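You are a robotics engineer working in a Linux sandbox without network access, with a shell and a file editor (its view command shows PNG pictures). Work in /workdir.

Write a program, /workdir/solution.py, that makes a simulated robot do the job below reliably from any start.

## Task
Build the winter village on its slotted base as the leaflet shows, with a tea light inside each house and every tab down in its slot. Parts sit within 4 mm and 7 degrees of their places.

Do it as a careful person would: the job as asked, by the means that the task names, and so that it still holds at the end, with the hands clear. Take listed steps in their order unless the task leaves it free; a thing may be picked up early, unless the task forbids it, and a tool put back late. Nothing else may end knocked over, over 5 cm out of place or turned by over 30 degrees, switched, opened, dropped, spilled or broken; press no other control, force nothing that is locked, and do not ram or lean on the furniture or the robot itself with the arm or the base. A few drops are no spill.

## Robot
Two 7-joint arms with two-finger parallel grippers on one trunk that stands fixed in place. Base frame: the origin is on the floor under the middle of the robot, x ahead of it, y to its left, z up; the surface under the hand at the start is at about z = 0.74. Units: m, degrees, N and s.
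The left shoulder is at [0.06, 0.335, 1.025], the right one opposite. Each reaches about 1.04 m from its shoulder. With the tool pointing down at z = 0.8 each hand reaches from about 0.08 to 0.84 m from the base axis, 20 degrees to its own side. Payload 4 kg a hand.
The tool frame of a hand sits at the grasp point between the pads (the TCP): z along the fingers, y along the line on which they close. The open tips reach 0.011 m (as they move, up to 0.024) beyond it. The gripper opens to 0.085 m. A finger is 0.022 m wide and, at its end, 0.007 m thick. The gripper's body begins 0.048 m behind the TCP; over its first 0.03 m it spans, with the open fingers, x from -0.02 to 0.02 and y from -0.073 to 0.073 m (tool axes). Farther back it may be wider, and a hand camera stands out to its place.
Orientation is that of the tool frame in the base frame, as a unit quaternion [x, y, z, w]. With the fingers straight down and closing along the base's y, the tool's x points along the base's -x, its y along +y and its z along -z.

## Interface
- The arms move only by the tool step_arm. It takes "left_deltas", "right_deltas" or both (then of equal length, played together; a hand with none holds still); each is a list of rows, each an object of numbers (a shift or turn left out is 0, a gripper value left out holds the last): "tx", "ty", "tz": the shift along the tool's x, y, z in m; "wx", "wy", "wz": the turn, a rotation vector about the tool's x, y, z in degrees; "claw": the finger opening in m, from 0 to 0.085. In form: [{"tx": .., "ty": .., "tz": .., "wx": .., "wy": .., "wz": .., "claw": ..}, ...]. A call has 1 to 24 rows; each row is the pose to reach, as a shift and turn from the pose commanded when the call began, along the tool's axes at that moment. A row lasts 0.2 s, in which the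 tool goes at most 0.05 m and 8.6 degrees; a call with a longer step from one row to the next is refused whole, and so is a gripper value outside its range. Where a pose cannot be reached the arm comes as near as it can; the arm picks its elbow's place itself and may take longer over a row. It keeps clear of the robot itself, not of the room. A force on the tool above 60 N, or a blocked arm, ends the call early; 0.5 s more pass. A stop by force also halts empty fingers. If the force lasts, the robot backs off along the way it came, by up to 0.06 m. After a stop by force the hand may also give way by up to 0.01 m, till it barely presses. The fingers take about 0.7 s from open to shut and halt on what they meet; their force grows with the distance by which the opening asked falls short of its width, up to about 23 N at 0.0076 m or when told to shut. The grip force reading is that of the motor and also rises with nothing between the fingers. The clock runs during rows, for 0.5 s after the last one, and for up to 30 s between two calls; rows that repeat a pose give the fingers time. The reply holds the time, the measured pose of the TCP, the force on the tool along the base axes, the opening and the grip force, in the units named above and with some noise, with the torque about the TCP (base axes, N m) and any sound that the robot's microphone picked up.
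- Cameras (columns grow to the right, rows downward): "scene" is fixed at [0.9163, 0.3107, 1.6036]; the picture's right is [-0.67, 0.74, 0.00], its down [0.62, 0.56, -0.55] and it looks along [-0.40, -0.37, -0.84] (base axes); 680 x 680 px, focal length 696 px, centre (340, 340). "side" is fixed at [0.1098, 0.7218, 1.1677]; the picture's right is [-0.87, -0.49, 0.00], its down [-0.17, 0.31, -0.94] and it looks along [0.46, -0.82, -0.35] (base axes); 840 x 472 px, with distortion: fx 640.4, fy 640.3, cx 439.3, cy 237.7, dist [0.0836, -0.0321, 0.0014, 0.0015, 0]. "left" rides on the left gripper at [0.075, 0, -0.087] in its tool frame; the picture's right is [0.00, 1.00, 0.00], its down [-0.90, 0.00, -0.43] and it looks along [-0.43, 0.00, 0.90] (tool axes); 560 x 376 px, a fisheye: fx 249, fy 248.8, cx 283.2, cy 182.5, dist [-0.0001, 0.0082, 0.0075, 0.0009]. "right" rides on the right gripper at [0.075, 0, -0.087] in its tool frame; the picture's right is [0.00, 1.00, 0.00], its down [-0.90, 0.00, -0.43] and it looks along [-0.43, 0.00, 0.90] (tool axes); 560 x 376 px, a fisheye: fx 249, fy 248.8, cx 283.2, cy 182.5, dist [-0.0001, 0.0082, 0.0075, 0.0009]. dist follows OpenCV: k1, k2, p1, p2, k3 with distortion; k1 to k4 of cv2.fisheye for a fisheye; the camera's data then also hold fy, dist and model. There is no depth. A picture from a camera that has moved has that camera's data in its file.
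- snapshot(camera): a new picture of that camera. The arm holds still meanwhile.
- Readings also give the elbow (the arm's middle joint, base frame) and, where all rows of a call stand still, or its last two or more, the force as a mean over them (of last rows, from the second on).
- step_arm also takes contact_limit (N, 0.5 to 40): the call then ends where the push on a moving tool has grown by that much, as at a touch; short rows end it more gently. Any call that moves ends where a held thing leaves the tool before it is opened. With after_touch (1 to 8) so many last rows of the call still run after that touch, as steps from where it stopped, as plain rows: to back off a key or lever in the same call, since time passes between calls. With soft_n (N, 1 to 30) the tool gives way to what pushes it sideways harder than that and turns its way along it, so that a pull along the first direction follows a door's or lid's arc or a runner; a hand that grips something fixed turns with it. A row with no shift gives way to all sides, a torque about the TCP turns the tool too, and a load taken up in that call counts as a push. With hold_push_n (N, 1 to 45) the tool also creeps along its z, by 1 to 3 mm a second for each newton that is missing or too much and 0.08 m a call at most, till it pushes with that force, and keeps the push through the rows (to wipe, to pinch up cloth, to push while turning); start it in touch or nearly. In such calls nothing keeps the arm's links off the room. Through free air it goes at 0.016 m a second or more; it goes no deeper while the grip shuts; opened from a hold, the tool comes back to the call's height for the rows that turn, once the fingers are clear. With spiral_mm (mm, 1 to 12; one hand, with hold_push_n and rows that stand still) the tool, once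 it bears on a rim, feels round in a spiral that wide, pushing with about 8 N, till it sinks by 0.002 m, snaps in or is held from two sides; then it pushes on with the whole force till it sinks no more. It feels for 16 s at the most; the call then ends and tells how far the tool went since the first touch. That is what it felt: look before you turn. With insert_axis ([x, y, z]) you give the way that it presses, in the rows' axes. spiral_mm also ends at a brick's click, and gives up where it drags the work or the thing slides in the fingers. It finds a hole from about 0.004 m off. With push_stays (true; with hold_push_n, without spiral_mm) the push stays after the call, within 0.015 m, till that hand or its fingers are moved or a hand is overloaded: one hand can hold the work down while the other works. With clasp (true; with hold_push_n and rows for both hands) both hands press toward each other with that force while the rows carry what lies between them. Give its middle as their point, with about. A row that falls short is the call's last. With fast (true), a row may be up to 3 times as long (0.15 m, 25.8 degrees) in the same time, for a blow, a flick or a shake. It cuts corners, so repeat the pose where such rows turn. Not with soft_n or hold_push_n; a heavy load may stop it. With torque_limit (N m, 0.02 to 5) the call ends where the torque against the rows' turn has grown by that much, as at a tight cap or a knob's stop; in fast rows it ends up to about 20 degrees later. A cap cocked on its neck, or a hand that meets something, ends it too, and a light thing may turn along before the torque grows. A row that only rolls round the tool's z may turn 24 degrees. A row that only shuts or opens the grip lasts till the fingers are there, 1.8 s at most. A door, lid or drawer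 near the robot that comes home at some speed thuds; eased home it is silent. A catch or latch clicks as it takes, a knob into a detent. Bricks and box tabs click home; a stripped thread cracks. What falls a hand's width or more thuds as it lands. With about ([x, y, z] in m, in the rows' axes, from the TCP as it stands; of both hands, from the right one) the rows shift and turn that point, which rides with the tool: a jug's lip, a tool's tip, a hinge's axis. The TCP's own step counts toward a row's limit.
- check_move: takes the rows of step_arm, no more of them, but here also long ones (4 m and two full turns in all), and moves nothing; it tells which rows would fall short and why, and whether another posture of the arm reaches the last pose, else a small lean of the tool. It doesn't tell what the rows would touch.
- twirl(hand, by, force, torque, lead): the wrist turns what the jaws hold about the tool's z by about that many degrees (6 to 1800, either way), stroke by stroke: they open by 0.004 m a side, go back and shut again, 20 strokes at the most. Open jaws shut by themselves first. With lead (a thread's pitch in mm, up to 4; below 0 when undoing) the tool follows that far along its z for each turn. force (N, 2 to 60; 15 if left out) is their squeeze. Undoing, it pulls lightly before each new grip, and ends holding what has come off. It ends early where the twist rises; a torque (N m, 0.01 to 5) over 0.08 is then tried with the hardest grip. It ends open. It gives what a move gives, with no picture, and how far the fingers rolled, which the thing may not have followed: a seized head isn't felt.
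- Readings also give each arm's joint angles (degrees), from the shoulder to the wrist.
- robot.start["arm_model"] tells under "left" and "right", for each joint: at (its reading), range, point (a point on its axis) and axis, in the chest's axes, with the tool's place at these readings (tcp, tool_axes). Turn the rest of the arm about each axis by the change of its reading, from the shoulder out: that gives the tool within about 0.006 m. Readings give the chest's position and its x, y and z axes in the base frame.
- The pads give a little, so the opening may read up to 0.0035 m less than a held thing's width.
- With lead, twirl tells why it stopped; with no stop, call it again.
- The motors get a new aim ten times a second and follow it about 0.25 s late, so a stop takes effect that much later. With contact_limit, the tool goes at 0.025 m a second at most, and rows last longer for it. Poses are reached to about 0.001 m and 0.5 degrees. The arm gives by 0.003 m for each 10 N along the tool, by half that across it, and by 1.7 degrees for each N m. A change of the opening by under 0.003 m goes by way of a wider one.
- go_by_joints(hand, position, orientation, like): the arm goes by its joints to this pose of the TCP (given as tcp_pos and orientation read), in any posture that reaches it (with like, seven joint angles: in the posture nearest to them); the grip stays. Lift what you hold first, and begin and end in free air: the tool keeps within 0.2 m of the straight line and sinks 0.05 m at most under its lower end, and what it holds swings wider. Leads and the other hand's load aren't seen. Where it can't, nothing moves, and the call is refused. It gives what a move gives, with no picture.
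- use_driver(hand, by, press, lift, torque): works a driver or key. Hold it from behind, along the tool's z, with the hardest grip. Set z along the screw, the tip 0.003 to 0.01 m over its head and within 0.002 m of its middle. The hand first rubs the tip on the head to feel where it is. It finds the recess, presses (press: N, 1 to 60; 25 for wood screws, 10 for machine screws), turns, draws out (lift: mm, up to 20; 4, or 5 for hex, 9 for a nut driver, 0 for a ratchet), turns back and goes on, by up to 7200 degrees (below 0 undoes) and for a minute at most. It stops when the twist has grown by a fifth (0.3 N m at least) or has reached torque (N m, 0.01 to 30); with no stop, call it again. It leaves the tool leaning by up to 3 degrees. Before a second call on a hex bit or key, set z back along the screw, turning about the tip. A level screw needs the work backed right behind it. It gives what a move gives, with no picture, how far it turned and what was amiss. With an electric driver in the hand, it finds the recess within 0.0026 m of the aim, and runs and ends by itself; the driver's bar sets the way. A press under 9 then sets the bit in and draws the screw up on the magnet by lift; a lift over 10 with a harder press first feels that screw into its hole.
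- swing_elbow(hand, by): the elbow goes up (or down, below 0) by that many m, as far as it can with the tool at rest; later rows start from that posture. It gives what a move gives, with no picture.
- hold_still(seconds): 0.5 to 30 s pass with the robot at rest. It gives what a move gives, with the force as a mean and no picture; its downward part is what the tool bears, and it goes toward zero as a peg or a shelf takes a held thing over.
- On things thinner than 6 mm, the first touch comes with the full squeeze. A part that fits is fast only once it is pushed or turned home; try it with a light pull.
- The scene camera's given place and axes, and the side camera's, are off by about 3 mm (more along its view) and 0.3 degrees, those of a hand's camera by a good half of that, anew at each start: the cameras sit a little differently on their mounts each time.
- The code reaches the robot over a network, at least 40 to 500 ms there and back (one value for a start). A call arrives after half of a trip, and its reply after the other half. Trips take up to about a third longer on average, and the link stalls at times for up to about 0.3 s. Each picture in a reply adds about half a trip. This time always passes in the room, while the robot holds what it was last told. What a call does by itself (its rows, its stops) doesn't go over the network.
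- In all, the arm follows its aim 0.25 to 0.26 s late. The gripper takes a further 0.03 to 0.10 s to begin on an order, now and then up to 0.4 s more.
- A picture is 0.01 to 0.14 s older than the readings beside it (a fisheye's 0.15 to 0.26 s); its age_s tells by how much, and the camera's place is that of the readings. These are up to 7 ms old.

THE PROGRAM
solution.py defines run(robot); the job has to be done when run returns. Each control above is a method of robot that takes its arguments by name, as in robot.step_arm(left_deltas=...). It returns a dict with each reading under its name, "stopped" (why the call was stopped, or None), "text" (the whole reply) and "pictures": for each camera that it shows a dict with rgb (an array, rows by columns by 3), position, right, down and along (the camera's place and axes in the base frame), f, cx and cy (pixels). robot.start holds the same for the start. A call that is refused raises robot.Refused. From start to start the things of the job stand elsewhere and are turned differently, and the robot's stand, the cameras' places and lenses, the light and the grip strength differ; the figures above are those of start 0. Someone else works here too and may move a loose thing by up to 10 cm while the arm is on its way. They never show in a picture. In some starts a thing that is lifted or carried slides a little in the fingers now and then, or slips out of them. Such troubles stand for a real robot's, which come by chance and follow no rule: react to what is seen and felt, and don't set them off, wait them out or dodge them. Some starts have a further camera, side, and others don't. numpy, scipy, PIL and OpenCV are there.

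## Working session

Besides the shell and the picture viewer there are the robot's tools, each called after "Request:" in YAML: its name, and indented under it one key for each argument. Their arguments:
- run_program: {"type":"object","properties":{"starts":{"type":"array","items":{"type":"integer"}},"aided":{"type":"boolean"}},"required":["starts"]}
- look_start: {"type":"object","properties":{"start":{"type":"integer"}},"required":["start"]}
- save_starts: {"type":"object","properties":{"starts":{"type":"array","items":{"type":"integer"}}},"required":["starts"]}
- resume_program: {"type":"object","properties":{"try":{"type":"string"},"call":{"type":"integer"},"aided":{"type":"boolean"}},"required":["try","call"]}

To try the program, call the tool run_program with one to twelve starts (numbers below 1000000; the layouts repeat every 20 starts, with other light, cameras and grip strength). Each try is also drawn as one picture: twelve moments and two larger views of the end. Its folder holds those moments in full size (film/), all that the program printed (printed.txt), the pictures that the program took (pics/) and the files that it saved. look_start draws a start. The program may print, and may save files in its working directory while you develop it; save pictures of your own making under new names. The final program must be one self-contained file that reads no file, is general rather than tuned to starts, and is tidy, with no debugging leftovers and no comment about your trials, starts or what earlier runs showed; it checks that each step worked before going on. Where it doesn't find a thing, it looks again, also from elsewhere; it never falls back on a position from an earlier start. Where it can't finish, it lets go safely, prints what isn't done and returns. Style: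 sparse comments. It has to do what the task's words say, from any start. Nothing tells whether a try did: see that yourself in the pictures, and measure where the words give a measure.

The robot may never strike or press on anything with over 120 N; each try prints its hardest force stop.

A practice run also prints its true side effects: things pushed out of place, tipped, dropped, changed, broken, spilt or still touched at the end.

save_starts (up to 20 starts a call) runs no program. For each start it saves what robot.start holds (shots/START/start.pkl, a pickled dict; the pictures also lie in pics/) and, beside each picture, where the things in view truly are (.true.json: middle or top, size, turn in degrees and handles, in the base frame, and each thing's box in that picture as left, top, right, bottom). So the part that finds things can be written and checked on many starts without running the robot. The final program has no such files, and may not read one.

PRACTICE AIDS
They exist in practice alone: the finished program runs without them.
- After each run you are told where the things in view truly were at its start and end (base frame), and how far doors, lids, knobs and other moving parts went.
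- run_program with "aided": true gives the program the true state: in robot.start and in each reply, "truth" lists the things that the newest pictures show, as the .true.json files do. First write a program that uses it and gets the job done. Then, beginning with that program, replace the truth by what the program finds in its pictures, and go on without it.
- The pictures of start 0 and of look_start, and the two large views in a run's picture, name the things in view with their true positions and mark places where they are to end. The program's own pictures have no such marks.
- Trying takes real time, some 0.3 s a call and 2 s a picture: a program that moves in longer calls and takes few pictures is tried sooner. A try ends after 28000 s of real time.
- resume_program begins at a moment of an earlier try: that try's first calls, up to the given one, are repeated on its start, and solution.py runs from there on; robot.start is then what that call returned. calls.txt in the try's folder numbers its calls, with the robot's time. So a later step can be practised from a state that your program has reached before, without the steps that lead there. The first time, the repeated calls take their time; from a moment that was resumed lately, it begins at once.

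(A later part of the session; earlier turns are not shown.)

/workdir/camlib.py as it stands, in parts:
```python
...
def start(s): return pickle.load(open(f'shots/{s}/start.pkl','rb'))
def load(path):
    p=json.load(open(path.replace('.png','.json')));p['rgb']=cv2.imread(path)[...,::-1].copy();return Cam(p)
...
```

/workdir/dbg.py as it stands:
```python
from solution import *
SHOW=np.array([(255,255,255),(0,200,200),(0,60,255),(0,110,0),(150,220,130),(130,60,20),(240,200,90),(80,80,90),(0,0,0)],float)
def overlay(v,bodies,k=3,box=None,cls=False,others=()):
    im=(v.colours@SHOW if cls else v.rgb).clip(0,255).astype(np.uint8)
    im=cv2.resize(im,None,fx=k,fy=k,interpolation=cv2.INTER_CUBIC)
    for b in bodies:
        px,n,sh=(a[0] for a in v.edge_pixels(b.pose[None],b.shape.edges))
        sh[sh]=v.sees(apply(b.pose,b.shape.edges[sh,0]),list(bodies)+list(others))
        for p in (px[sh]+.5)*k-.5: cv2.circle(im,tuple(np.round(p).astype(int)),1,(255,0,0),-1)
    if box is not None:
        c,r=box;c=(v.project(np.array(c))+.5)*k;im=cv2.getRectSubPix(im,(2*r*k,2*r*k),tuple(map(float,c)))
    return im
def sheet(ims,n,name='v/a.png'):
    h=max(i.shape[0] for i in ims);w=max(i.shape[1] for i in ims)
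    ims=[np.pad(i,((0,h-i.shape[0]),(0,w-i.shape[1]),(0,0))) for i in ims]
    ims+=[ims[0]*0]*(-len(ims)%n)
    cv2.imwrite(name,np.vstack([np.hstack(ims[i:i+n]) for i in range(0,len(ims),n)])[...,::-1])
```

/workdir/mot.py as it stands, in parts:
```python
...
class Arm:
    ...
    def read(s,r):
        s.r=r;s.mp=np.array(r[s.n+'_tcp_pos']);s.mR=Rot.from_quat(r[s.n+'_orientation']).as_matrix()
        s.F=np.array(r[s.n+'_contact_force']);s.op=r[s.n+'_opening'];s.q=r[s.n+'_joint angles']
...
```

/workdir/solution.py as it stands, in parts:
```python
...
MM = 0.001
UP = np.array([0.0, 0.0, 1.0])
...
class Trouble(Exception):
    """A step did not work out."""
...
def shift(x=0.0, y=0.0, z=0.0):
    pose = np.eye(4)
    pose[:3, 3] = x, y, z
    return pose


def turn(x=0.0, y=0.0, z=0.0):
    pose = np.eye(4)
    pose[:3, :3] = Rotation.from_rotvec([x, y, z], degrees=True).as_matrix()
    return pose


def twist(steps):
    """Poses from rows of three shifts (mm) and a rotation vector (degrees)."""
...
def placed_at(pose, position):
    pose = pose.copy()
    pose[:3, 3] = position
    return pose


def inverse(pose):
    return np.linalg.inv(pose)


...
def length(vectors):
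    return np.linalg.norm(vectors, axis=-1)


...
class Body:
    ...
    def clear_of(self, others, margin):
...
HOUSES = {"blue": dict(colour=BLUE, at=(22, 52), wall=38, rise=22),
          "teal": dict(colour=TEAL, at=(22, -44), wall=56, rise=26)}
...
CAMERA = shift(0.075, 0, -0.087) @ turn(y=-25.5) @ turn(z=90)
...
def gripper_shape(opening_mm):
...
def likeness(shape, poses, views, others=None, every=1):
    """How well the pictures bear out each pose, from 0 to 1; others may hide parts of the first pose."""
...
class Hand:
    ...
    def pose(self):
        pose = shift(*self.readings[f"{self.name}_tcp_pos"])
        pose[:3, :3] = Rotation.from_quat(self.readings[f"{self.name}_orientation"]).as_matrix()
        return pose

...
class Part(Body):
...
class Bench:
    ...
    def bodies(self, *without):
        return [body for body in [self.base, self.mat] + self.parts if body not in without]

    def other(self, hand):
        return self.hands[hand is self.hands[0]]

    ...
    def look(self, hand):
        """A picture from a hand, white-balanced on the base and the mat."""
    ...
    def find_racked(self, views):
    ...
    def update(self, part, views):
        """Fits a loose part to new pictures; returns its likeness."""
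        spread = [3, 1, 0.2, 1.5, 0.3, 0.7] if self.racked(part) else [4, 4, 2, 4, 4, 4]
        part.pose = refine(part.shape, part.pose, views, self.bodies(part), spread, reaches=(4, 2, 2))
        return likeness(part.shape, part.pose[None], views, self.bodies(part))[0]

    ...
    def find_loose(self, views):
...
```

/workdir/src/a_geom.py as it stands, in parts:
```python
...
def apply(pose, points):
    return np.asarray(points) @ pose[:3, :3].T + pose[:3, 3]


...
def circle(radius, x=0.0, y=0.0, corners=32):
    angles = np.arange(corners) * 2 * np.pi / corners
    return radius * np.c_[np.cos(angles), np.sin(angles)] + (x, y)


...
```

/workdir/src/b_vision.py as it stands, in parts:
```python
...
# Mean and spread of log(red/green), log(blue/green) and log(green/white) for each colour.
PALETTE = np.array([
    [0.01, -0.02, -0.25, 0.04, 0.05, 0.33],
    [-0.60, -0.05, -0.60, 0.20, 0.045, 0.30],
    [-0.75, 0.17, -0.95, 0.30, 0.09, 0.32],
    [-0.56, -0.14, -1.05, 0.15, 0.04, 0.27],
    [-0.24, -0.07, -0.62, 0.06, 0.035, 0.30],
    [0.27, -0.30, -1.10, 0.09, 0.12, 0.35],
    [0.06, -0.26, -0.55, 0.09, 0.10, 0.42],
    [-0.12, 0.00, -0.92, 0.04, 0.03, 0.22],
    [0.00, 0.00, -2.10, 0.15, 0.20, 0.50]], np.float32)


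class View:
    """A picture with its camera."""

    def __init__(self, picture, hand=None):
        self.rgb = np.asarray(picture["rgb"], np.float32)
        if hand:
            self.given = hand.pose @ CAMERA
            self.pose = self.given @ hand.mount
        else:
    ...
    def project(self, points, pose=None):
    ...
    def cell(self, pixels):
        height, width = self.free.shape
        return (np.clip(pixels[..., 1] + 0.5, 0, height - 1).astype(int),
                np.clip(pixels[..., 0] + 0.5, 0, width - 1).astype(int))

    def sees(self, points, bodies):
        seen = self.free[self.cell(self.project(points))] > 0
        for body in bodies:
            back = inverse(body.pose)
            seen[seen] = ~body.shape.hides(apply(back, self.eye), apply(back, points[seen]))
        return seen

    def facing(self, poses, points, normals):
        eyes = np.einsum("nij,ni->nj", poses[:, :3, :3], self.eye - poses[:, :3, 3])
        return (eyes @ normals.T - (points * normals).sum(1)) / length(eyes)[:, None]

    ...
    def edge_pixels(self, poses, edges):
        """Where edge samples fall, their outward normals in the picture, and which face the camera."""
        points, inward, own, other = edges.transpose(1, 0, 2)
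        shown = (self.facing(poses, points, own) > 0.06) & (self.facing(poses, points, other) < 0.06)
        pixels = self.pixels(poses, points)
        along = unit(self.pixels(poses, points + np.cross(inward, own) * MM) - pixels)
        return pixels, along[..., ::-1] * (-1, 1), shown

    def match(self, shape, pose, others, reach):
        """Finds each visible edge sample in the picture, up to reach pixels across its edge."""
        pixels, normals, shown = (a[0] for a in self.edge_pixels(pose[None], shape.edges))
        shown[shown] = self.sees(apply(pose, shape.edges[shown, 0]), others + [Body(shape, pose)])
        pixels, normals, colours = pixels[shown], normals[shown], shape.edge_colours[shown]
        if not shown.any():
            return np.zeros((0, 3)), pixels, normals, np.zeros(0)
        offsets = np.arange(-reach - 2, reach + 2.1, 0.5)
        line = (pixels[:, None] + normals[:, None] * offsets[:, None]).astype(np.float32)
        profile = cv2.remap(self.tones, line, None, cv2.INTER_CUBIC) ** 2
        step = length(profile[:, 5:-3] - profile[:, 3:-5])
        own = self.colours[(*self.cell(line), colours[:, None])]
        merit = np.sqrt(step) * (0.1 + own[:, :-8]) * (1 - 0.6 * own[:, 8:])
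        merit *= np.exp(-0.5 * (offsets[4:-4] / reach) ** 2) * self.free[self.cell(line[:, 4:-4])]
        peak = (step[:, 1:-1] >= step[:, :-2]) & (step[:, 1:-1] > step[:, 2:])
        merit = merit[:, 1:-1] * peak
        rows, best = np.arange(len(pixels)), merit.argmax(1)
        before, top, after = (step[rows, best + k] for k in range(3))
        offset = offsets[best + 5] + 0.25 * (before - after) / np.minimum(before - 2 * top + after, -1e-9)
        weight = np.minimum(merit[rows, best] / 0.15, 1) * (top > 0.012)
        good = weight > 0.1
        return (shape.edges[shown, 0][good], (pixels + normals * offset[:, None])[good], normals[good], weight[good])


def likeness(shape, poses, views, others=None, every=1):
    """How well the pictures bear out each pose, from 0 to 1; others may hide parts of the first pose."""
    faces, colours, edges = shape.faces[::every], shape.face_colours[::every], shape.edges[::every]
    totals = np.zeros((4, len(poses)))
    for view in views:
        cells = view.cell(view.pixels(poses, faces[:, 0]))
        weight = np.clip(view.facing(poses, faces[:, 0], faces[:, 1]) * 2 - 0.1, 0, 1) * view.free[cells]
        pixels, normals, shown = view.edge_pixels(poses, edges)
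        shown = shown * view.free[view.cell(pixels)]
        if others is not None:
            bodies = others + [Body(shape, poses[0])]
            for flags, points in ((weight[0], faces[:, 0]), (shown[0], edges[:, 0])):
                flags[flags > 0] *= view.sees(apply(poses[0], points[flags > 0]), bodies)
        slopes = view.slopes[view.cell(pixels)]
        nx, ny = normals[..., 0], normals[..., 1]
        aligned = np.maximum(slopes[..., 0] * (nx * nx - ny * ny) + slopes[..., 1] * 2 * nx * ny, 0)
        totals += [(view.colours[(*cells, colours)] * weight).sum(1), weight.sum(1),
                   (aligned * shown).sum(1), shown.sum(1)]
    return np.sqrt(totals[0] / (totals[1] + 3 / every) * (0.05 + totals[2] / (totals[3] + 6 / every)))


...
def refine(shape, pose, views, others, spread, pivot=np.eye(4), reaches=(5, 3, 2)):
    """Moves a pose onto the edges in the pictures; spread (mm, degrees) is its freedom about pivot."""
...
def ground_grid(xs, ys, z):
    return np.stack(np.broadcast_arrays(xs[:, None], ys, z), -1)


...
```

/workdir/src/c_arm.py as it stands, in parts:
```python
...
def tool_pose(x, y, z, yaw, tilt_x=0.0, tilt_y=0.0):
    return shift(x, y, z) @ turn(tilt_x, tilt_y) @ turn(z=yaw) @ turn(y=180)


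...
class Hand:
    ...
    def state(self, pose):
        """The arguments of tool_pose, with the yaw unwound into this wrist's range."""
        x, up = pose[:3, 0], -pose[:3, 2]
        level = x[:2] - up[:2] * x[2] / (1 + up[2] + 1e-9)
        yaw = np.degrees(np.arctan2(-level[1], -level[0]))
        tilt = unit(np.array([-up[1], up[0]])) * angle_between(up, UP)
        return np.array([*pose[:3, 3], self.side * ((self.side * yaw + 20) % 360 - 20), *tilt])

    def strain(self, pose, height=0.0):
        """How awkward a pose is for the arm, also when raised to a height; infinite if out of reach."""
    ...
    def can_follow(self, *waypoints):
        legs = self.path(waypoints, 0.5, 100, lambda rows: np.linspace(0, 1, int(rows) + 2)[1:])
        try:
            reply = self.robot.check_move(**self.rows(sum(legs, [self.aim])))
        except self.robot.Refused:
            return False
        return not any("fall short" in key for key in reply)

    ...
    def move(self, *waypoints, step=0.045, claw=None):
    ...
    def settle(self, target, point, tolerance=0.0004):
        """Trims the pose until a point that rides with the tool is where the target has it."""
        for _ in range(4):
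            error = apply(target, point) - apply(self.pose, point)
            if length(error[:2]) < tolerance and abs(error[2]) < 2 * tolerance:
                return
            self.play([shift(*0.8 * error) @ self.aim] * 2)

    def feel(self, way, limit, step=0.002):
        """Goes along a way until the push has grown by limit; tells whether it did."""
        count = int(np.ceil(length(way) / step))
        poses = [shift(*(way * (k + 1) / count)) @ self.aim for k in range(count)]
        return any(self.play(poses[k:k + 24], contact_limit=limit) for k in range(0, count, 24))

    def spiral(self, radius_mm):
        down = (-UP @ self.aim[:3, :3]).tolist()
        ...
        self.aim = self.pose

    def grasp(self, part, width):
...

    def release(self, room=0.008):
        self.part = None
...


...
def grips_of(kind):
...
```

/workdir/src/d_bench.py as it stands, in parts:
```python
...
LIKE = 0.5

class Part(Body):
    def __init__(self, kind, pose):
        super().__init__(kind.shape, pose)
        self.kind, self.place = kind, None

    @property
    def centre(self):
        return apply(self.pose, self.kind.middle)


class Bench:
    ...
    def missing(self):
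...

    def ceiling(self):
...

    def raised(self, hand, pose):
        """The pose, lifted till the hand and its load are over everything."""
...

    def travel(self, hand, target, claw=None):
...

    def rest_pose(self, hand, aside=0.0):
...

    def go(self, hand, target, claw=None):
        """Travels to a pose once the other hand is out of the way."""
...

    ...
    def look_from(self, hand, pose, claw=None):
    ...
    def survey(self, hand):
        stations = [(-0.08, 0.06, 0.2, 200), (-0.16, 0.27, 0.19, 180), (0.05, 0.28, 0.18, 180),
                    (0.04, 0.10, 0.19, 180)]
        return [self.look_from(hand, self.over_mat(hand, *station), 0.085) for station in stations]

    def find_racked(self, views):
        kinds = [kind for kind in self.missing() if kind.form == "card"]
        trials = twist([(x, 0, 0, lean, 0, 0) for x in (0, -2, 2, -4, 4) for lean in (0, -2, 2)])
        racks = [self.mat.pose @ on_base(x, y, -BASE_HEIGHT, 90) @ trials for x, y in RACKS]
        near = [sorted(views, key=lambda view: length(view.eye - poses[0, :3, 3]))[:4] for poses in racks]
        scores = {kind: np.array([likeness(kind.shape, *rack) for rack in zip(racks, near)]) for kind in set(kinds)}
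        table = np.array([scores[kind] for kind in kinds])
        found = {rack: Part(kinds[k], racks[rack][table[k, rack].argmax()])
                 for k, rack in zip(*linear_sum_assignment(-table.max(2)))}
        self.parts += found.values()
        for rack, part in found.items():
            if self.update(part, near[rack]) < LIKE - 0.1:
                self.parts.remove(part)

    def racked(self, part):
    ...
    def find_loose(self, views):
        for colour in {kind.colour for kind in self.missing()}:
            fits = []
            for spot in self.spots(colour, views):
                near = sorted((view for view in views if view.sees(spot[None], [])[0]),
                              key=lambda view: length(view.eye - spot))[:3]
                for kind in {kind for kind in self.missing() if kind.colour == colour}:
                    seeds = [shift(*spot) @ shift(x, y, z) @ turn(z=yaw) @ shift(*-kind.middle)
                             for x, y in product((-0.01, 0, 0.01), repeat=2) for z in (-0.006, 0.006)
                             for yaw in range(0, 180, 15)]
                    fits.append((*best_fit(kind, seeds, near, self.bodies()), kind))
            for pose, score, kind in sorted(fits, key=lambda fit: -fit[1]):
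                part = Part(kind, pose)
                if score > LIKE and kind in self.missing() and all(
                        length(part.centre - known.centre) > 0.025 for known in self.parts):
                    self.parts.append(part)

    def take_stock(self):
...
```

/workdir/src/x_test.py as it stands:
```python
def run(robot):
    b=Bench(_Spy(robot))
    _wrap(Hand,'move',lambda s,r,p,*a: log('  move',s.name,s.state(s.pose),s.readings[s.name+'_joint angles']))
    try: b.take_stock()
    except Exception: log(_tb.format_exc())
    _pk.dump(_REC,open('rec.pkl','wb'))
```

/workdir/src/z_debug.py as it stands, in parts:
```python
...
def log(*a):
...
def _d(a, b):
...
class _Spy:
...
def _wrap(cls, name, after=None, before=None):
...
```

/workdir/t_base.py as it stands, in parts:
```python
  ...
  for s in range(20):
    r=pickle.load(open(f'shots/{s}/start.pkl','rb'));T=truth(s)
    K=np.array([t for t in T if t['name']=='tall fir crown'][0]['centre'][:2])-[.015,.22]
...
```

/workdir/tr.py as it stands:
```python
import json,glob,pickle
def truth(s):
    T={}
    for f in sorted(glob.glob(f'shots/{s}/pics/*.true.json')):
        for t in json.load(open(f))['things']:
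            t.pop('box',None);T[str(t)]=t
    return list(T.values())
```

```bash
cd /workdir && cat >> dbg.py <<'E'
import pickle,types
np.set_printoptions(precision=2,suppress=True,linewidth=200)
class Replay:
    """Rebuilds the bench and its views from a run's rec.pkl."""
    def __init__(s,run):
        s.rec=pickle.load(open(f'runs/{run}/rec.pkl','rb'))
        s.robot=types.SimpleNamespace(start=pickle.load(open('shots/0/start.pkl','rb')))
        s.b=(Builder if 'Builder' in globals() else Bench)(s.robot);s.kinds={k.name:k for k,_ in s.b.steps}
    def at(s,i):
        d=s.rec[i];b=s.b;h=[h for h in b.hands if h.name==d['hand']][0]
        for x,(P,o) in ((h,(d['pose'],d['opening'])),(b.other(h),d['other'])):
            x.readings.update({x.name+'_tcp_pos':P[:3,3],x.name+'_orientation':Rotation.from_matrix(P[:3,:3]).as_quat(),x.name+'_opening':o});x.aim=P;x.part=None
        h.mount=d['mount'];b.base.pose=d['base'];b.mat.pose=b.table.pose=d['mat'];b.parts=[]
        for n,P,pl,held in d['parts']:
            p=Part(s.kinds[n],P);p.place=pl;b.parts.append(p)
            for x in b.hands:
                if x.name in held: x.part=p;x.hold=inverse(x.pose)@P
        s.robot.snapshot=lambda camera:{'pictures':{camera:dict(d['pic'],rgb=cv2.imdecode(d['pic']['rgb'],1))}}
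        s.h=h
        return b.look(h)
    def idx(s,why): return [i for i,d in enumerate(s.rec) if d['why']==why]
E
cat > dev.sh <<'E'
cat src/[a-e]_*.py src/z_debug.py ${1:-src/x_run.py} > solution.py; cat src/[a-e]_*.py > clean.py; python3 -c "import solution"
E
sed -i 's/^from solution import \*/from clean import */' dbg.py
sh dev.sh src/x_test.py
cat > t1.py <<'E'
from dbg import *
R=Replay('008_start19');vs=[R.at(i) for i in R.idx('survey')];b=R.b
import clean;clean.LIKE=0.1
b.find_racked(vs);clean.LIKE=.5;b.find_loose(vs)
ims=[]
for p in b.parts:
    if p.kind.name in('blue roof','teal roof','bear','short fir foot','tea light'):
        for v in sorted(vs,key=lambda v:length(v.eye-p.centre))[:4]: ims.append(overlay(v,[p],3,(p.centre,44),others=b.bodies(p)))
        print(p.kind.name,[likeness(p.shape,p.pose[None],[v],b.bodies(p))[0].round(2) for v in sorted(vs,key=lambda v:length(v.eye-p.centre))[:4]])
sheet(ims,4)
E
python3 t1.py
```

```text
short fir foot [np.float64(0.31), np.float64(0.0), np.float64(0.29), np.float64(0.09)]
bear [np.float64(0.0), np.float64(0.18), np.float64(0.35), np.float64(0.17)]
blue roof [np.float64(0.85), np.float64(0.81), np.float64(0.84), np.float64(0.51)]
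teal roof [np.float64(0.76), np.float64(0.75), np.float64(0.67), np.float64(0.52)]
tea light [np.float64(0.71), np.float64(0.69), np.float64(0.67), np.float64(0.59)]
tea light [np.float64(0.7), np.float64(0.63), np.float64(0.57), np.float64(0.0)]
```

View /workdir/v/a.png

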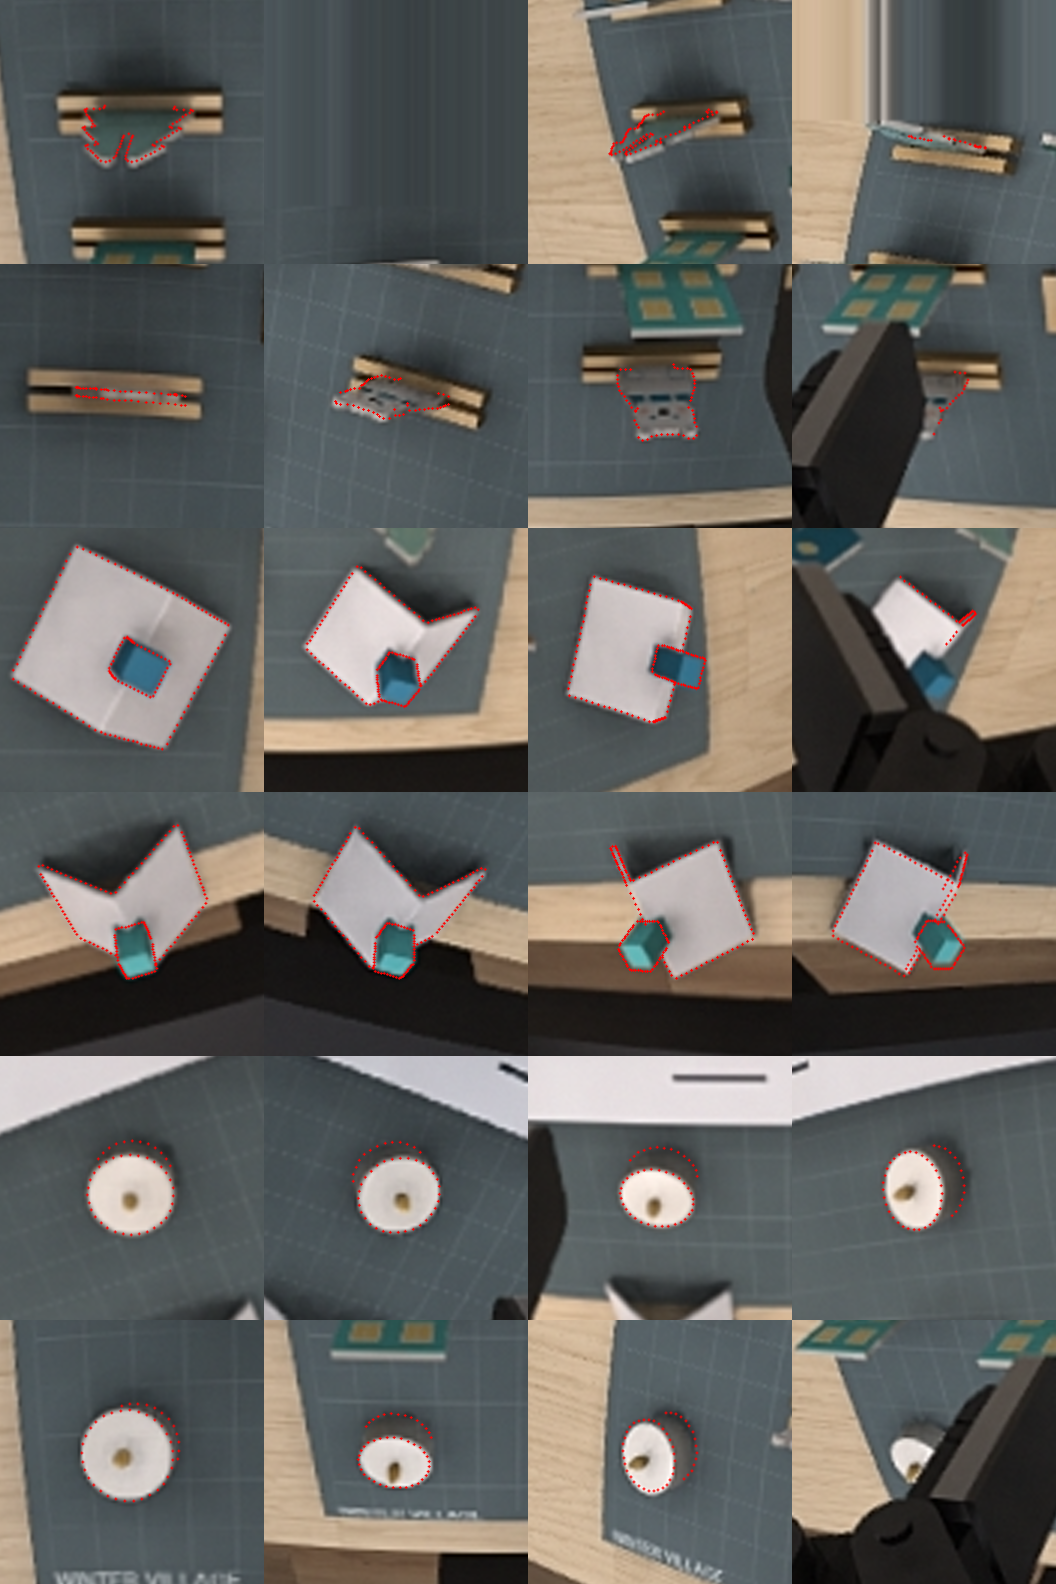

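```bash
cd /workdir && cat > t_col.py <<'E'
from dbg import *
import clean,collections,sys
F=collections.defaultdict(list)
for run in sys.argv[1:]:
    R=Replay(run);vs=[R.at(i) for i in R.idx('survey')[:8]];b=R.b
    clean.LIKE=0.1;b.find_racked(vs);clean.LIKE=.5;b.find_loose(vs)
    for c in b.bodies():
        for v in vs:
            f=c.shape.faces;P=apply(c.pose,f[:,0]);k=(v.facing(c.pose[None],f[:,0],f[:,1])[0]>0.3)&v.sees(P,b.bodies())&(length(P-v.eye)<0.42)
            l=np.log(v.tones[v.cell(v.project(P[k]))]**2-.01)
            for col,r in zip(c.shape.face_colours[k],np.c_[l[:,0]-l[:,1],l[:,2]-l[:,1],l[:,1]]): F[col].append(r)
im=np.full((600,1500,3),128,np.uint8)
rng=np.random.default_rng(0)
pts=[(c,r) for c,a in F.items() for r in rng.permutation(a)[:2500]]
for i in rng.permutation(len(pts)):
    c,r=pts[i];col=tuple(map(int,SHOW[c]))
    cv2.circle(im,(int(500+r[0]*400),int(250-r[1]*500)),1,col,-1)
    cv2.circle(im,(int(1250+r[0]*400),int(50-r[2]*250)),1,col,-1)
for x in np.arange(-1.2,.61,.2):
  for o in (500,1250): cv2.putText(im,f'{x:.1f}',(int(o+x*400)-12,595),0,.4,(0,0,0));cv2.line(im,(int(o+x*400),575),(int(o+x*400),583),(0,0,0))
for y in np.arange(-.6,.5,.1): cv2.putText(im,f'{y:.1f}',(0,int(254-y*500)),0,.4,(0,0,0))
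for y in np.arange(-2,.1,.25): cv2.putText(im,f'{y:.2f}',(750,int(54-y*250)),0,.4,(0,0,0))
cv2.imwrite('v/a.png',im[...,::-1])
for c in sorted(F): a=np.array(F[c]);print(c,len(a),*np.percentile(a,[5,25,50,75,95],0).T)
E
python3 t_col.py 008_start12 008_start17 008_start19
```

```text
0 8880 [-0.01 -0.    0.    0.01  0.04] [-0.07 -0.01 -0.    0.    0.  ] [-0.64 -0.13 -0.02  0.02  0.06]
1 1929 [-0.72 -0.61 -0.5  -0.33 -0.14] [-0.21 -0.14 -0.08 -0.03 -0.01] [-1.28 -0.98 -0.86 -0.69 -0.18]
2 1014 [-0.92 -0.74 -0.57 -0.31 -0.08] [-0.12  0.03  0.11  0.16  0.2 ] [-1.63 -1.38 -1.26 -0.8  -0.59]
3 368 [-0.6  -0.57 -0.52 -0.37 -0.04] [-0.3  -0.18 -0.16 -0.14 -0.12] [-1.75 -1.48 -1.33 -1.26 -1.07]
4 428 [-0.27 -0.23 -0.2  -0.1   0.13] [-0.28 -0.15 -0.11 -0.09 -0.07] [-1.28 -1.02 -0.87 -0.77 -0.68]
5 389 [0.19 0.23 0.27 0.29 0.31] [-0.54 -0.47 -0.43 -0.37 -0.29] [-1.59 -1.46 -1.33 -1.19 -0.9 ]
6 1339 [-0.14 -0.01  0.08  0.16  0.26] [-0.5  -0.37 -0.29 -0.22 -0.14] [-1.63 -1.31 -0.9  -0.7  -0.37]
7 3515 [-0.13 -0.13 -0.12 -0.11 -0.08] [-0.02 -0.    0.    0.01  0.02] [-1.22 -0.99 -0.89 -0.83 -0.76]
```

View /workdir/v/a.png

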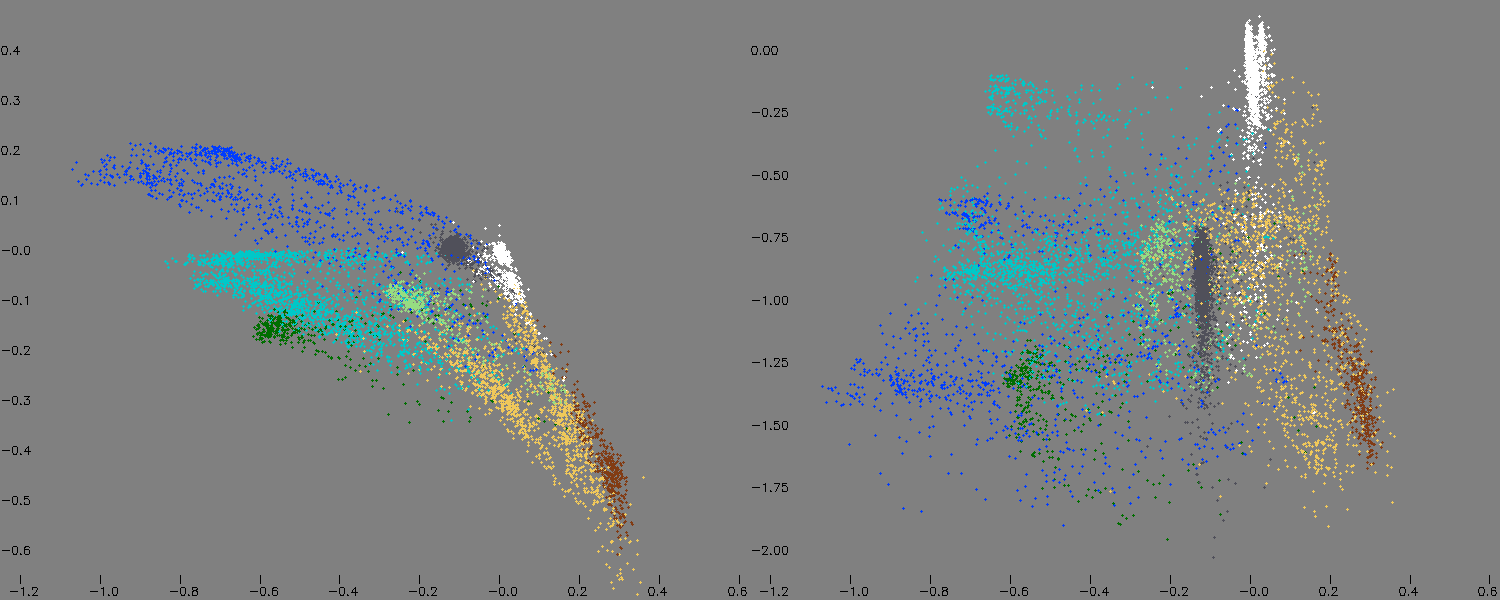

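```bash
cd /workdir && python3 - <<'E'
s=open('src/b_vision.py').read()
a=s.index("PALETTE = np.array([");b=s.index("class View")
s=s[:a]+'''PALETTE = np.array([
    [0.015, -0.035, -0.45, 0.035, 0.05, 0.50],
    [-0.58, -0.06, -0.70, 0.16, 0.05, 0.40],
    [-0.70, 0.15, -1.10, 0.28, 0.07, 0.45],
    [-0.56, -0.155, -1.20, 0.10, 0.035, 0.35],
    [-0.225, -0.08, -0.70, 0.05, 0.035, 0.40],
    [0.26, -0.40, -1.10, 0.05, 0.10, 0.35],
    [0.06, -0.28, -0.60, 0.08, 0.10, 0.50],
    [-0.12, 0.00, -0.98, 0.03, 0.025, 0.28],
    [0.00, 0.00, -2.20, 0.15, 0.20, 0.40]], np.float32)


'''+s[b:]
s=s.replace('''        shown = (self.facing(poses, points, own) > 0.06) & (self.facing(poses, points, other) < 0.06)
''','''        shown = np.clip(2.5 * self.facing(poses, points, own) - 0.3, 0, 1) * (self.facing(poses, points, other) < 0.12)
''')
s=s.replace("and which face the camera","and how plainly they show")
s=s.replace('''        pixels, normals, shown = (a[0] for a in self.edge_pixels(pose[None], shape.edges))
        shown[shown]''','''        pixels, normals, plain = (a[0] for a in self.edge_pixels(pose[None], shape.edges))
        shown = plain > 0
        shown[shown]''')
s=s.replace("weight = np.minimum(merit[rows, best] / 0.15, 1) * (top > 0.012)","weight = np.minimum(merit[rows, best] / 0.15, 1) * (top > 0.012) * plain[shown]")
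s=s.replace("faces[:, 1]) * 2 - 0.1, 0, 1)","faces[:, 1]) * 2.5 - 0.3, 0, 1)")
open('src/b_vision.py','w').write(s)
s=open('src/d_bench.py').read()
s=s.replace('''        near = [sorted(views, key=lambda view: length(view.eye - poses[0, :3, 3]))[:4] for poses in racks]
''','''        near = [nearest(views, poses[0, :3, 3], 4) for poses in racks]
''')
s=s.replace('''                near = sorted((view for view in views if view.sees(spot[None], [])[0]),
                              key=lambda view: length(view.eye - spot))[:3]
''','''                near = nearest(views, spot, 3)
''')
s=s.replace('''class Part(Body):''','''def nearest(views, point, count):
    return sorted((view for view in views if view.sees(point[None], [])[0]),
                  key=lambda view: length(view.eye - point))[:count]


class Part(Body):''')
s=s.replace('''        stations = [(-0.08, 0.06, 0.2, 200), (-0.16, 0.27, 0.19, 180), (0.05, 0.28, 0.18, 180),
                    (0.04, 0.10, 0.19, 180)]''','''        stations = [(-0.10, 0.05, 0.2, 200), (0.05, 0.10, 0.19, 180), (0.08, 0.29, 0.17, 180), (-0.13, 0.29, 0.18, 50)]''')
s=s.replace('''                if score > LIKE and kind in self.missing() and all(
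                        length(part.centre - known.centre) > 0.025 for known in self.parts):
''','''                if kind in self.missing() and score > LIKE and part.clear_of(self.parts, -0.0012):
''')
open('src/d_bench.py','w').write(s)
s=open('dbg.py').read()
s=s.replace("        sh[sh]=","        sh=sh>0;sh[sh]=")
open('dbg.py','w').write(s)
E
cat > src/e_job.py <<'E'


# ---------------------------------------------------------------- the job

class Builder(Bench):
    def goals(self, kind, place):
        """The poses in which a part fills its place."""
        return [self.base.pose @ place @ turn(z=yaw) for yaw in range(0, 360, 60 if kind.form == "light" else 180)]

    def room_for(self, part, pose, grip, rooms):
        """The first of the rooms by which the fingers can open round a part without touching anything."""
        tool, others = pose @ grip.pose, self.bodies(part) + [self.table]
        back = tool @ shift(z=-0.025)
        for room in rooms:
            shut, wide = (gripper_shape(round(min(width, 0.085) / MM)) for width in (grip.width, grip.width + room))
            way = [Body(wide, tool), Body(shut, tool), Body(wide, tool @ shift(z=-0.012)), Body(wide, back),
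                   Body(shut, shift(z=0.02) @ tool), Body(wide, shift(z=0.03) @ back)]
            if way[0].clear_of([Body(part.shape, pose)], 0.001) and all(b.clear_of(others, 0.0025) for b in way):
                return room
        return None

    def plan(self, part, place):
        """The least awkward hand and grip that suit the part both where it is and where it goes."""
        options, high = [], self.ceiling() + 0.02
        for hand, grip in product(self.hands, grips_of(part.kind)):
            height = high + grip.pose[2, 3]
            cost = grip.cost + hand.strain(part.pose @ grip.pose, height) - 4 * hand.side * part.centre[1]
            if cost < np.inf:
                options += [(cost + hand.strain(goal @ grip.pose, height), hand, grip, goal)
                            for goal in self.goals(part.kind, place)]
        for cost, hand, grip, goal in sorted(options, key=lambda option: option[0]):
            if cost < np.inf and self.room_for(part, goal, grip, [0.008]):
                room = self.room_for(part, part.pose, grip, [0.017, 0.009])
                pick, put = part.pose @ grip.pose, goal @ grip.pose
                over_pick, over_put = (shift(z=high - pose[2, 3]) @ pose @ grip.pose for pose in (part.pose, goal))
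                if room and hand.can_follow(over_pick, pick, over_pick, over_put, put):
                    return hand, grip, room, inverse(self.base.pose) @ goal
        raise Trouble(f"no hand can take the {part.kind.name}")

    def locate(self, hand, part, grip):
        """Looks closely at a part on the way to it; tells whether it is still there."""
        over = self.raised(hand, part.pose @ grip.pose @ shift(z=-0.025))
        aside = over[:3, 1] * (1, 1, 0) * 0.1
        aside = min((shift(*way) @ over for way in (aside, -aside)), key=lambda pose: hand.strain(pose) + pose[0, 3])
        views = [self.look_from(hand, aside, 0.085)]
        if not self.racked(part):
            views.append(self.look_from(hand, over))
        self.update(part, views)
        return likeness(part.shape, part.pose[None], views[-1:], self.bodies(part))[0] > LIKE - 0.1

    def pick(self, hand, part, grip, room):
        tool = part.pose @ grip.pose
        start = tool @ shift(z=-0.034)
        self.go(hand, start, grip.width + room)
        hand.settle(start, 0.058 * UP, 0.0008)
        if hand.feel(0.034 * tool[:3, 2], 5, 0.004):
            raise Trouble(f"the fingers met something on the way to the {part.kind.name}")
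        hand.grasp(part, grip.width)
        hand.move(shift(z=0.015) @ hand.aim, step=0.008)

    def inspect(self, hand):
        """Shows the held part to the other hand, to learn just how it sits in the fingers."""
        part, watcher = hand.part, self.other(hand)
        jaws = inverse(hand.hold)[:3, 1]
        spot = apply(self.mat.pose, (-0.08, 0.02 * hand.side, 0))
        frame = shift(*spot[:2], self.ceiling() + 0.02) @ turn(z=np.degrees(np.arctan2(jaws[0], jaws[1])))
        self.go(hand, min((frame @ turn(z=yaw) @ inverse(hand.hold) for yaw in (0, 180)), key=hand.strain))
        post = tool_pose(0, 0, 0, 90 * watcher.side, -58 * watcher.side) @ CAMERA
        self.travel(watcher, placed_at(post, part.centre + (0, 0.19 * watcher.side, 0.11)) @ inverse(CAMERA), 0.085)
        views = [self.look(watcher)] + ([] if part.kind.form == "card" else [self.look(hand)])
        tips = hand.pose @ shift(z=0.015)
        slides = twist(list(product(range(-9, 10, 2), [0], range(-6, 15, 2), [0], range(-20, 21, 4), [0])))
        poses = np.vstack([[part.pose], tips @ slides @ inverse(tips) @ part.pose])
        pose = poses[likeness(part.shape, poses, views, every=2).argmax()]
        pose = refine(part.shape, pose, views, [hand.body], [3, 0.05, 3, 0.1, 4, 0.1], inverse(pose) @ tips, (3, 2, 2))
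        if likeness(part.shape, pose[None], views, [hand.body])[0] < LIKE - 0.1:
            raise Trouble(f"the {part.kind.name} is not seen in the fingers")
        part.pose, hand.hold = pose, inverse(hand.pose) @ pose

    def find_base_again(self, hand):
        view = self.look(hand)
        self.base.pose = refine(self.base.shape, self.base.pose, [view], self.bodies(self.base),
                                [4, 4, 0.05, 0.01, 0.01, 1.5], reaches=(9, 4, 2))

    def seat(self, hand, place):
        part = hand.part
        entry = max(-place[2, 3], 0.004) + 0.002
        if "crown" in part.kind.name:
            entry = 0.42 * part.kind.height + 0.002
        if part.kind.form == "roof":
            entry = 0.016
        aside = np.zeros(3)
        if "gable" in part.kind.name:
            aside = self.base.pose[:3, 0] * np.sign(place[0, 3] - HOUSES["blue"]["at"][0] * MM) * 0.003

        def target(height):
            return shift(z=height) @ self.base.pose @ place @ inverse(hand.hold)

        def proud():
            return (hand.pose - target(0))[2, 3]
        self.go(hand, shift(*aside) @ self.raised(hand, target(entry)))
        hand.move(shift(*aside) @ target(entry + 0.003), step=0.02)
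        for _ in range(3):
            self.find_base_again(hand)
            hand.move(target(entry), step=0.003)
            hand.settle(target(entry), hand.hold[:3, 3])
            hand.feel(-UP * (entry + 0.006), 4)
            if proud() > 0.002:
                hand.spiral(3)
            if proud() < 0.002:
                return
            hand.move(target(entry + 0.003), step=0.005)
        raise Trouble(f"the {part.kind.name} does not go into its place")

    def let_go(self, hand):
        hand.release()
        back = hand.aim @ shift(z=-0.025)
        hand.move(back, self.raised(hand, back), step=0.02)

    def install(self, kind, place):
        for _ in range(4):
            part = next((part for part in self.parts if part.kind is kind and part.place is None), None)
            if not part:
                views = [view for hand in self.hands for view in self.survey(hand)]
                self.find_racked(views)
                self.find_loose(views)
                continue
            hand, grip, room, goal = self.plan(part, place)
            if not self.locate(hand, part, grip):
                self.parts.remove(part)
                continue
            self.pick(hand, part, grip, room)
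            self.inspect(hand)
            self.seat(hand, goal)
            self.let_go(hand)
            part.place, part.pose = goal, self.base.pose @ goal
            return
        raise Trouble(f"the {kind.name} was not found")
E
cat >> src/z_debug.py <<'E'
_wrap(Builder, 'plan', lambda s, r, p, part, pl: log('PLAN', part.kind.name, 'call', s.robot.n, r[0].name, 'cost %.1f' % r[1].cost, r[0].state(part.pose @ r[1].pose), r[0].state(s.base.pose @ r[3] @ r[1].pose)[3:], r[2], '%.1fs' % (_time.time() - p)), lambda *a: _time.time())
_wrap(Builder, 'inspect', lambda s, r, p, h: log('  inspect', _d(p, h.hold), 'op', h.opening), lambda s, h: h.hold)
_wrap(Builder, 'find_base_again', lambda s, r, p, h: log('  base', _d(s.mat.pose, s.base.pose)))
def _rel(h): return _d(_B[0].base.pose @ _T['place'], h.part.pose) if h.part and 'place' in _T else ''
_wrap(Builder, 'seat', lambda s, r, p, h, pl: _T.pop('place'), lambda s, h, pl: _T.__setitem__('place', pl))
_wrap(Hand, 'feel', lambda s, r, p, *a: s.part and log('  feel', r, p, '->', _rel(s), s.readings[s.name + '_contact_force']), lambda s, *a: _rel(s))
_wrap(Hand, 'spiral', lambda s, r, p, *a: log('  spiral %.1fs' % (s.readings['clock'] - p), _rel(s), s.readings[s.name + '_contact_force']), lambda s, *a: s.readings['clock'])
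E
cat > src/x_run.py <<'E'
def run(robot):
    b=Builder(_Spy(robot))
    try:
        b.take_stock()
        for kind,place in b.steps:
            try: b.install(kind,place)
            except Dropped:
                [b.survey(h) for h in b.hands]
                raise
        for h in b.hands: b.travel(h,b.rest_pose(h))
    except Exception: log(_tb.format_exc())
    _pk.dump(_REC,open('rec.pkl','wb'))
E
sh dev.sh
cat > t1.py <<'E'
from dbg import *
import time
for run in ('008_start12','008_start17','008_start19'):
  R=Replay(run);vs=[R.at(i) for i in R.idx('survey')];b=R.b
  b.find_racked(vs);b.find_loose(vs);print([k.name for k in b.missing()],[float(likeness(p.shape,p.pose[None],nearest(vs,p.centre,4),b.bodies(p))[0].round(2)) for p in b.parts])
  for h in b.hands: h.can_follow=lambda *a:True
  for kind,place in b.steps:
    p=next((p for p in b.parts if p.kind is kind and p.place is None),None)
    if not p: continue
    t=time.time()
    try:
        h,g,room,goal=b.plan(p,place)
        if g.cost>0.01 or time.time()-t>.5: print(kind.name,h.name,round(g.cost,1),room,h.state(p.pose@g.pose),h.state(b.base.pose@goal@g.pose),round(time.time()-t,1))
    except Trouble as e: print(e,time.time()-t)
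    p.place=place;p.pose=b.base.pose@place
E
python3 t1.py
```

```text
['blue side wall', 'teal gable wall', 'tall fir foot', 'bear'] [0.44, 0.55, 0.53, 0.67, 0.45, 0.65, 0.42, 0.41, 0.51, 0.58, 0.82, 0.83, 0.75, 0.71]
no hand can take the tea light 37.330214977264404
blue side wall right 0.7 0.017 [  0.45  -0.28   0.8  -90.1    0.01   2.77] [   0.46    0.07    0.81 -180.06   -0.01    0.  ] 0.3
blue roof right 0.5 0.017 [   0.3    -0.28    0.81 -204.93    2.53    6.71] [   0.46    0.09    0.86 -180.06    0.      7.  ] 0.2
no hand can take the short fir crown 1.5589704513549805
fence right 4.5 0.017 [  0.33  -0.2    0.8  -90.06   7.01  -0.81] [  0.39  -0.04   0.81 -90.06   6.99  -0.01] 3.9
['blue side wall', 'blue side wall', 'blue gable wall', 'teal gable wall', 'tall fir foot', 'short fir crown'] [0.54, 0.5, 0.6, 0.62, 0.46, 0.54, 0.58, 0.44, 0.81, 0.79, 0.73, 0.69]
no hand can take the tea light 1.4268226623535156
blue gable wall right 1.0 0.017 [  0.54  -0.19   0.82 -90.24  14.04   2.85] [  0.63   0.09   0.82 -89.88  14.     0.03] 0.2
blue roof right 0.5 0.017 [   0.41   -0.21    0.81 -149.43    3.94   -6.25] [   0.6     0.09    0.86 -179.88    0.01   -7.  ] 0.1
tall fir crown left 0.5 0.017 [ 0.6   0.26  0.83 90.08 -7.01  0.21] [  0.6   -0.08   0.85 180.12   0.01  -7.  ] 0.2
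fence right 4.5 0.017 [  0.48  -0.2    0.8  -89.67   6.99  -0.8 ] [  0.54  -0.04   0.81 -89.88   7.     0.02] 2.6
['blue side wall', 'teal gable wall', 'short fir foot', 'tall fir foot'] [0.46, 0.54, 0.52, 0.67, 0.43, 0.63, 0.42, 0.48, 0.57, 0.47, 0.78, 0.8, 0.72, 0.72]
blue side wall right 0.7 0.017 [  0.5   -0.18   0.8  -90.27   0.02   2.89] [   0.51    0.17    0.81 -180.2    -0.      0.  ] 0.3
fence right 4.5 0.017 [  0.38  -0.1    0.8  -90.19   7.    -0.77] [  0.44   0.06   0.81 -90.21   7.    -0.02] 4.5
```

```bash
cd /workdir && cat > t1.py <<'E'
from dbg import *
ims=[]
for run in ('008_start12','008_start17'):
  R=Replay(run);vs=[R.at(i) for i in R.idx('survey')];b=R.b
  b.find_loose(vs);p=max(b.parts,key=lambda p:p.centre[0])
  st=pickle.load(open(f'shots/{run[9:]}/start.pkl','rb'))['pictures']
  for v in nearest(vs,p.centre,2)+[View(st['side'])]:
    k=2;im=overlay(v,[p],k)
    for P in [apply(b.table.pose@turn(z=-8.5),[0.150+z*165/270,y,-.026+z]) for y in np.arange(-.165,.251,.005) for z in (0,.1,.27)]:
        cv2.circle(im,tuple(((v.project(P)+.5)*k).astype(int)),1,(255,0,255),-1)
    ims.append(cv2.getRectSubPix(im,(520,520),tuple(map(float,v.project(p.centre)*k))))
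sheet(ims,3)
E
python3 t1.py
```

```text
(no output)
```

View /workdir/v/a.png

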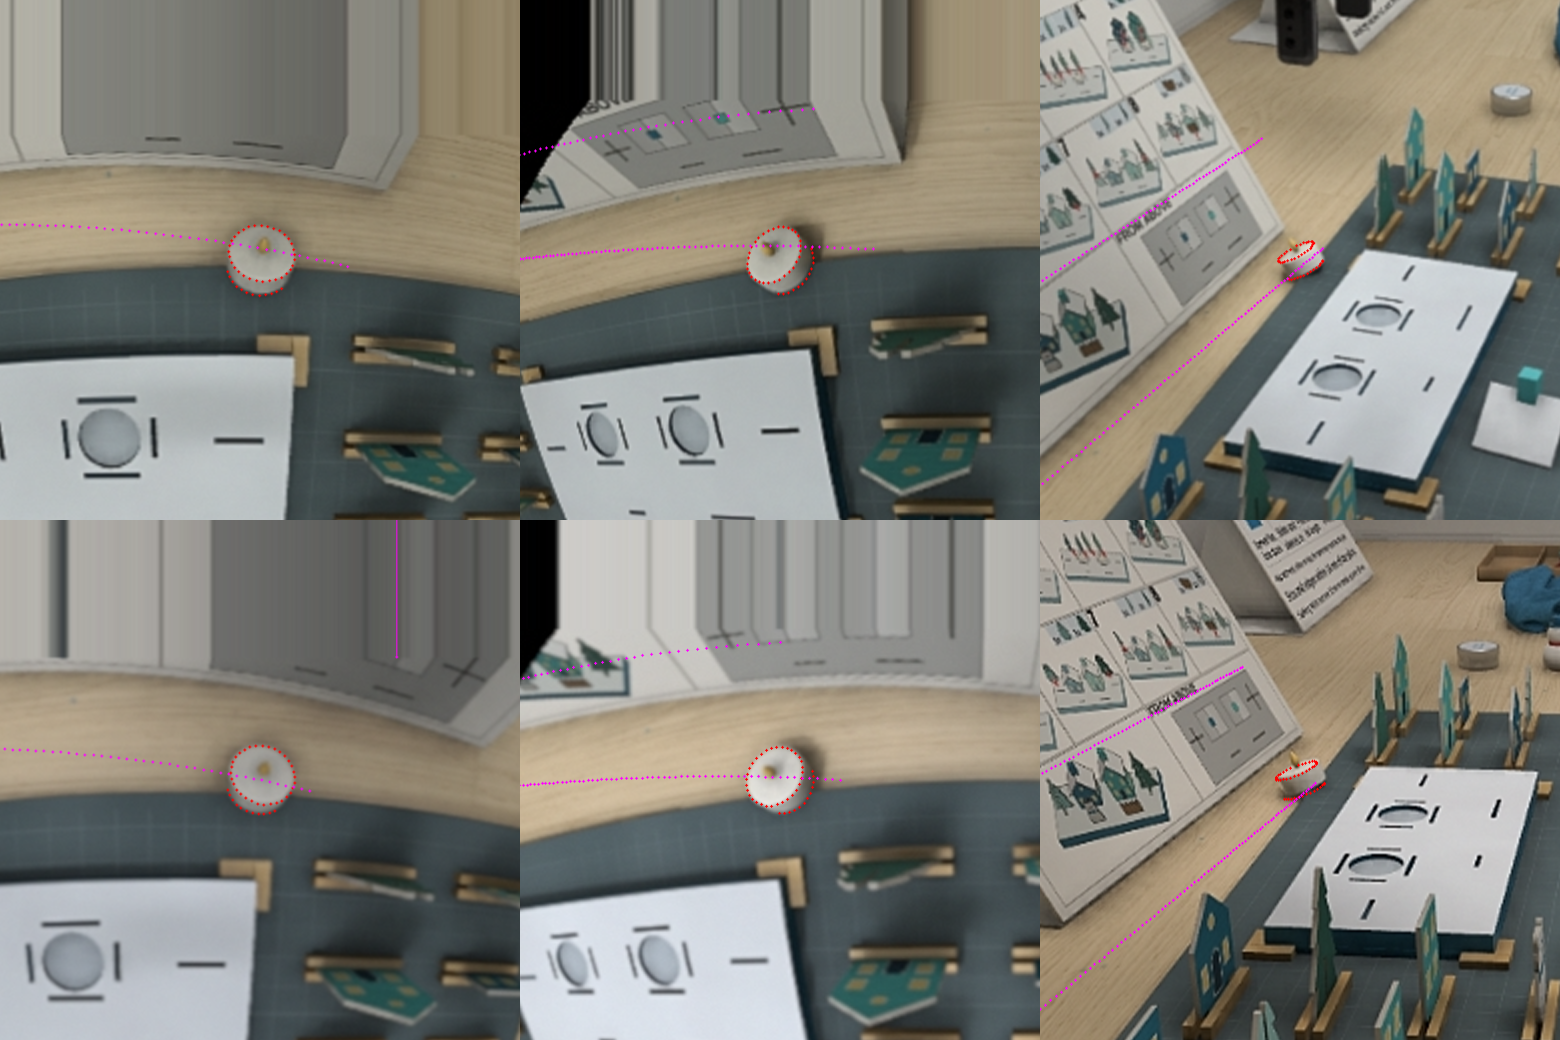

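```bash
cd /workdir && cat > t1.py <<'E'
from dbg import *
from tr import truth
from t_base import fake
ims=[]
for s in range(20):
    r=pickle.load(open(f'shots/{s}/start.pkl','rb'));T=truth(s)
    K=np.array([t for t in T if t['name']=='tall fir crown'][0]['centre'][:2])-[.015,.22]
    v=View(r['pictures']['side'])
    g=ground_grid(np.arange(.36,.06,-.0025),np.arange(.5,-.6,-.0025),.74)+[*K,0]
    im=cv2.remap(v.rgb,v.project(g).astype(np.float32),None,cv2.INTER_LINEAR).astype(np.uint8)
    im[84,::4]=(255,0,0);im[64,::4]=(255,0,0)
    cv2.putText(im,str(s),(3,14),0,.5,(255,255,0));ims.append(im)
sheet(ims,3)
E
python3 t1.py
```

```text
(no output)
```

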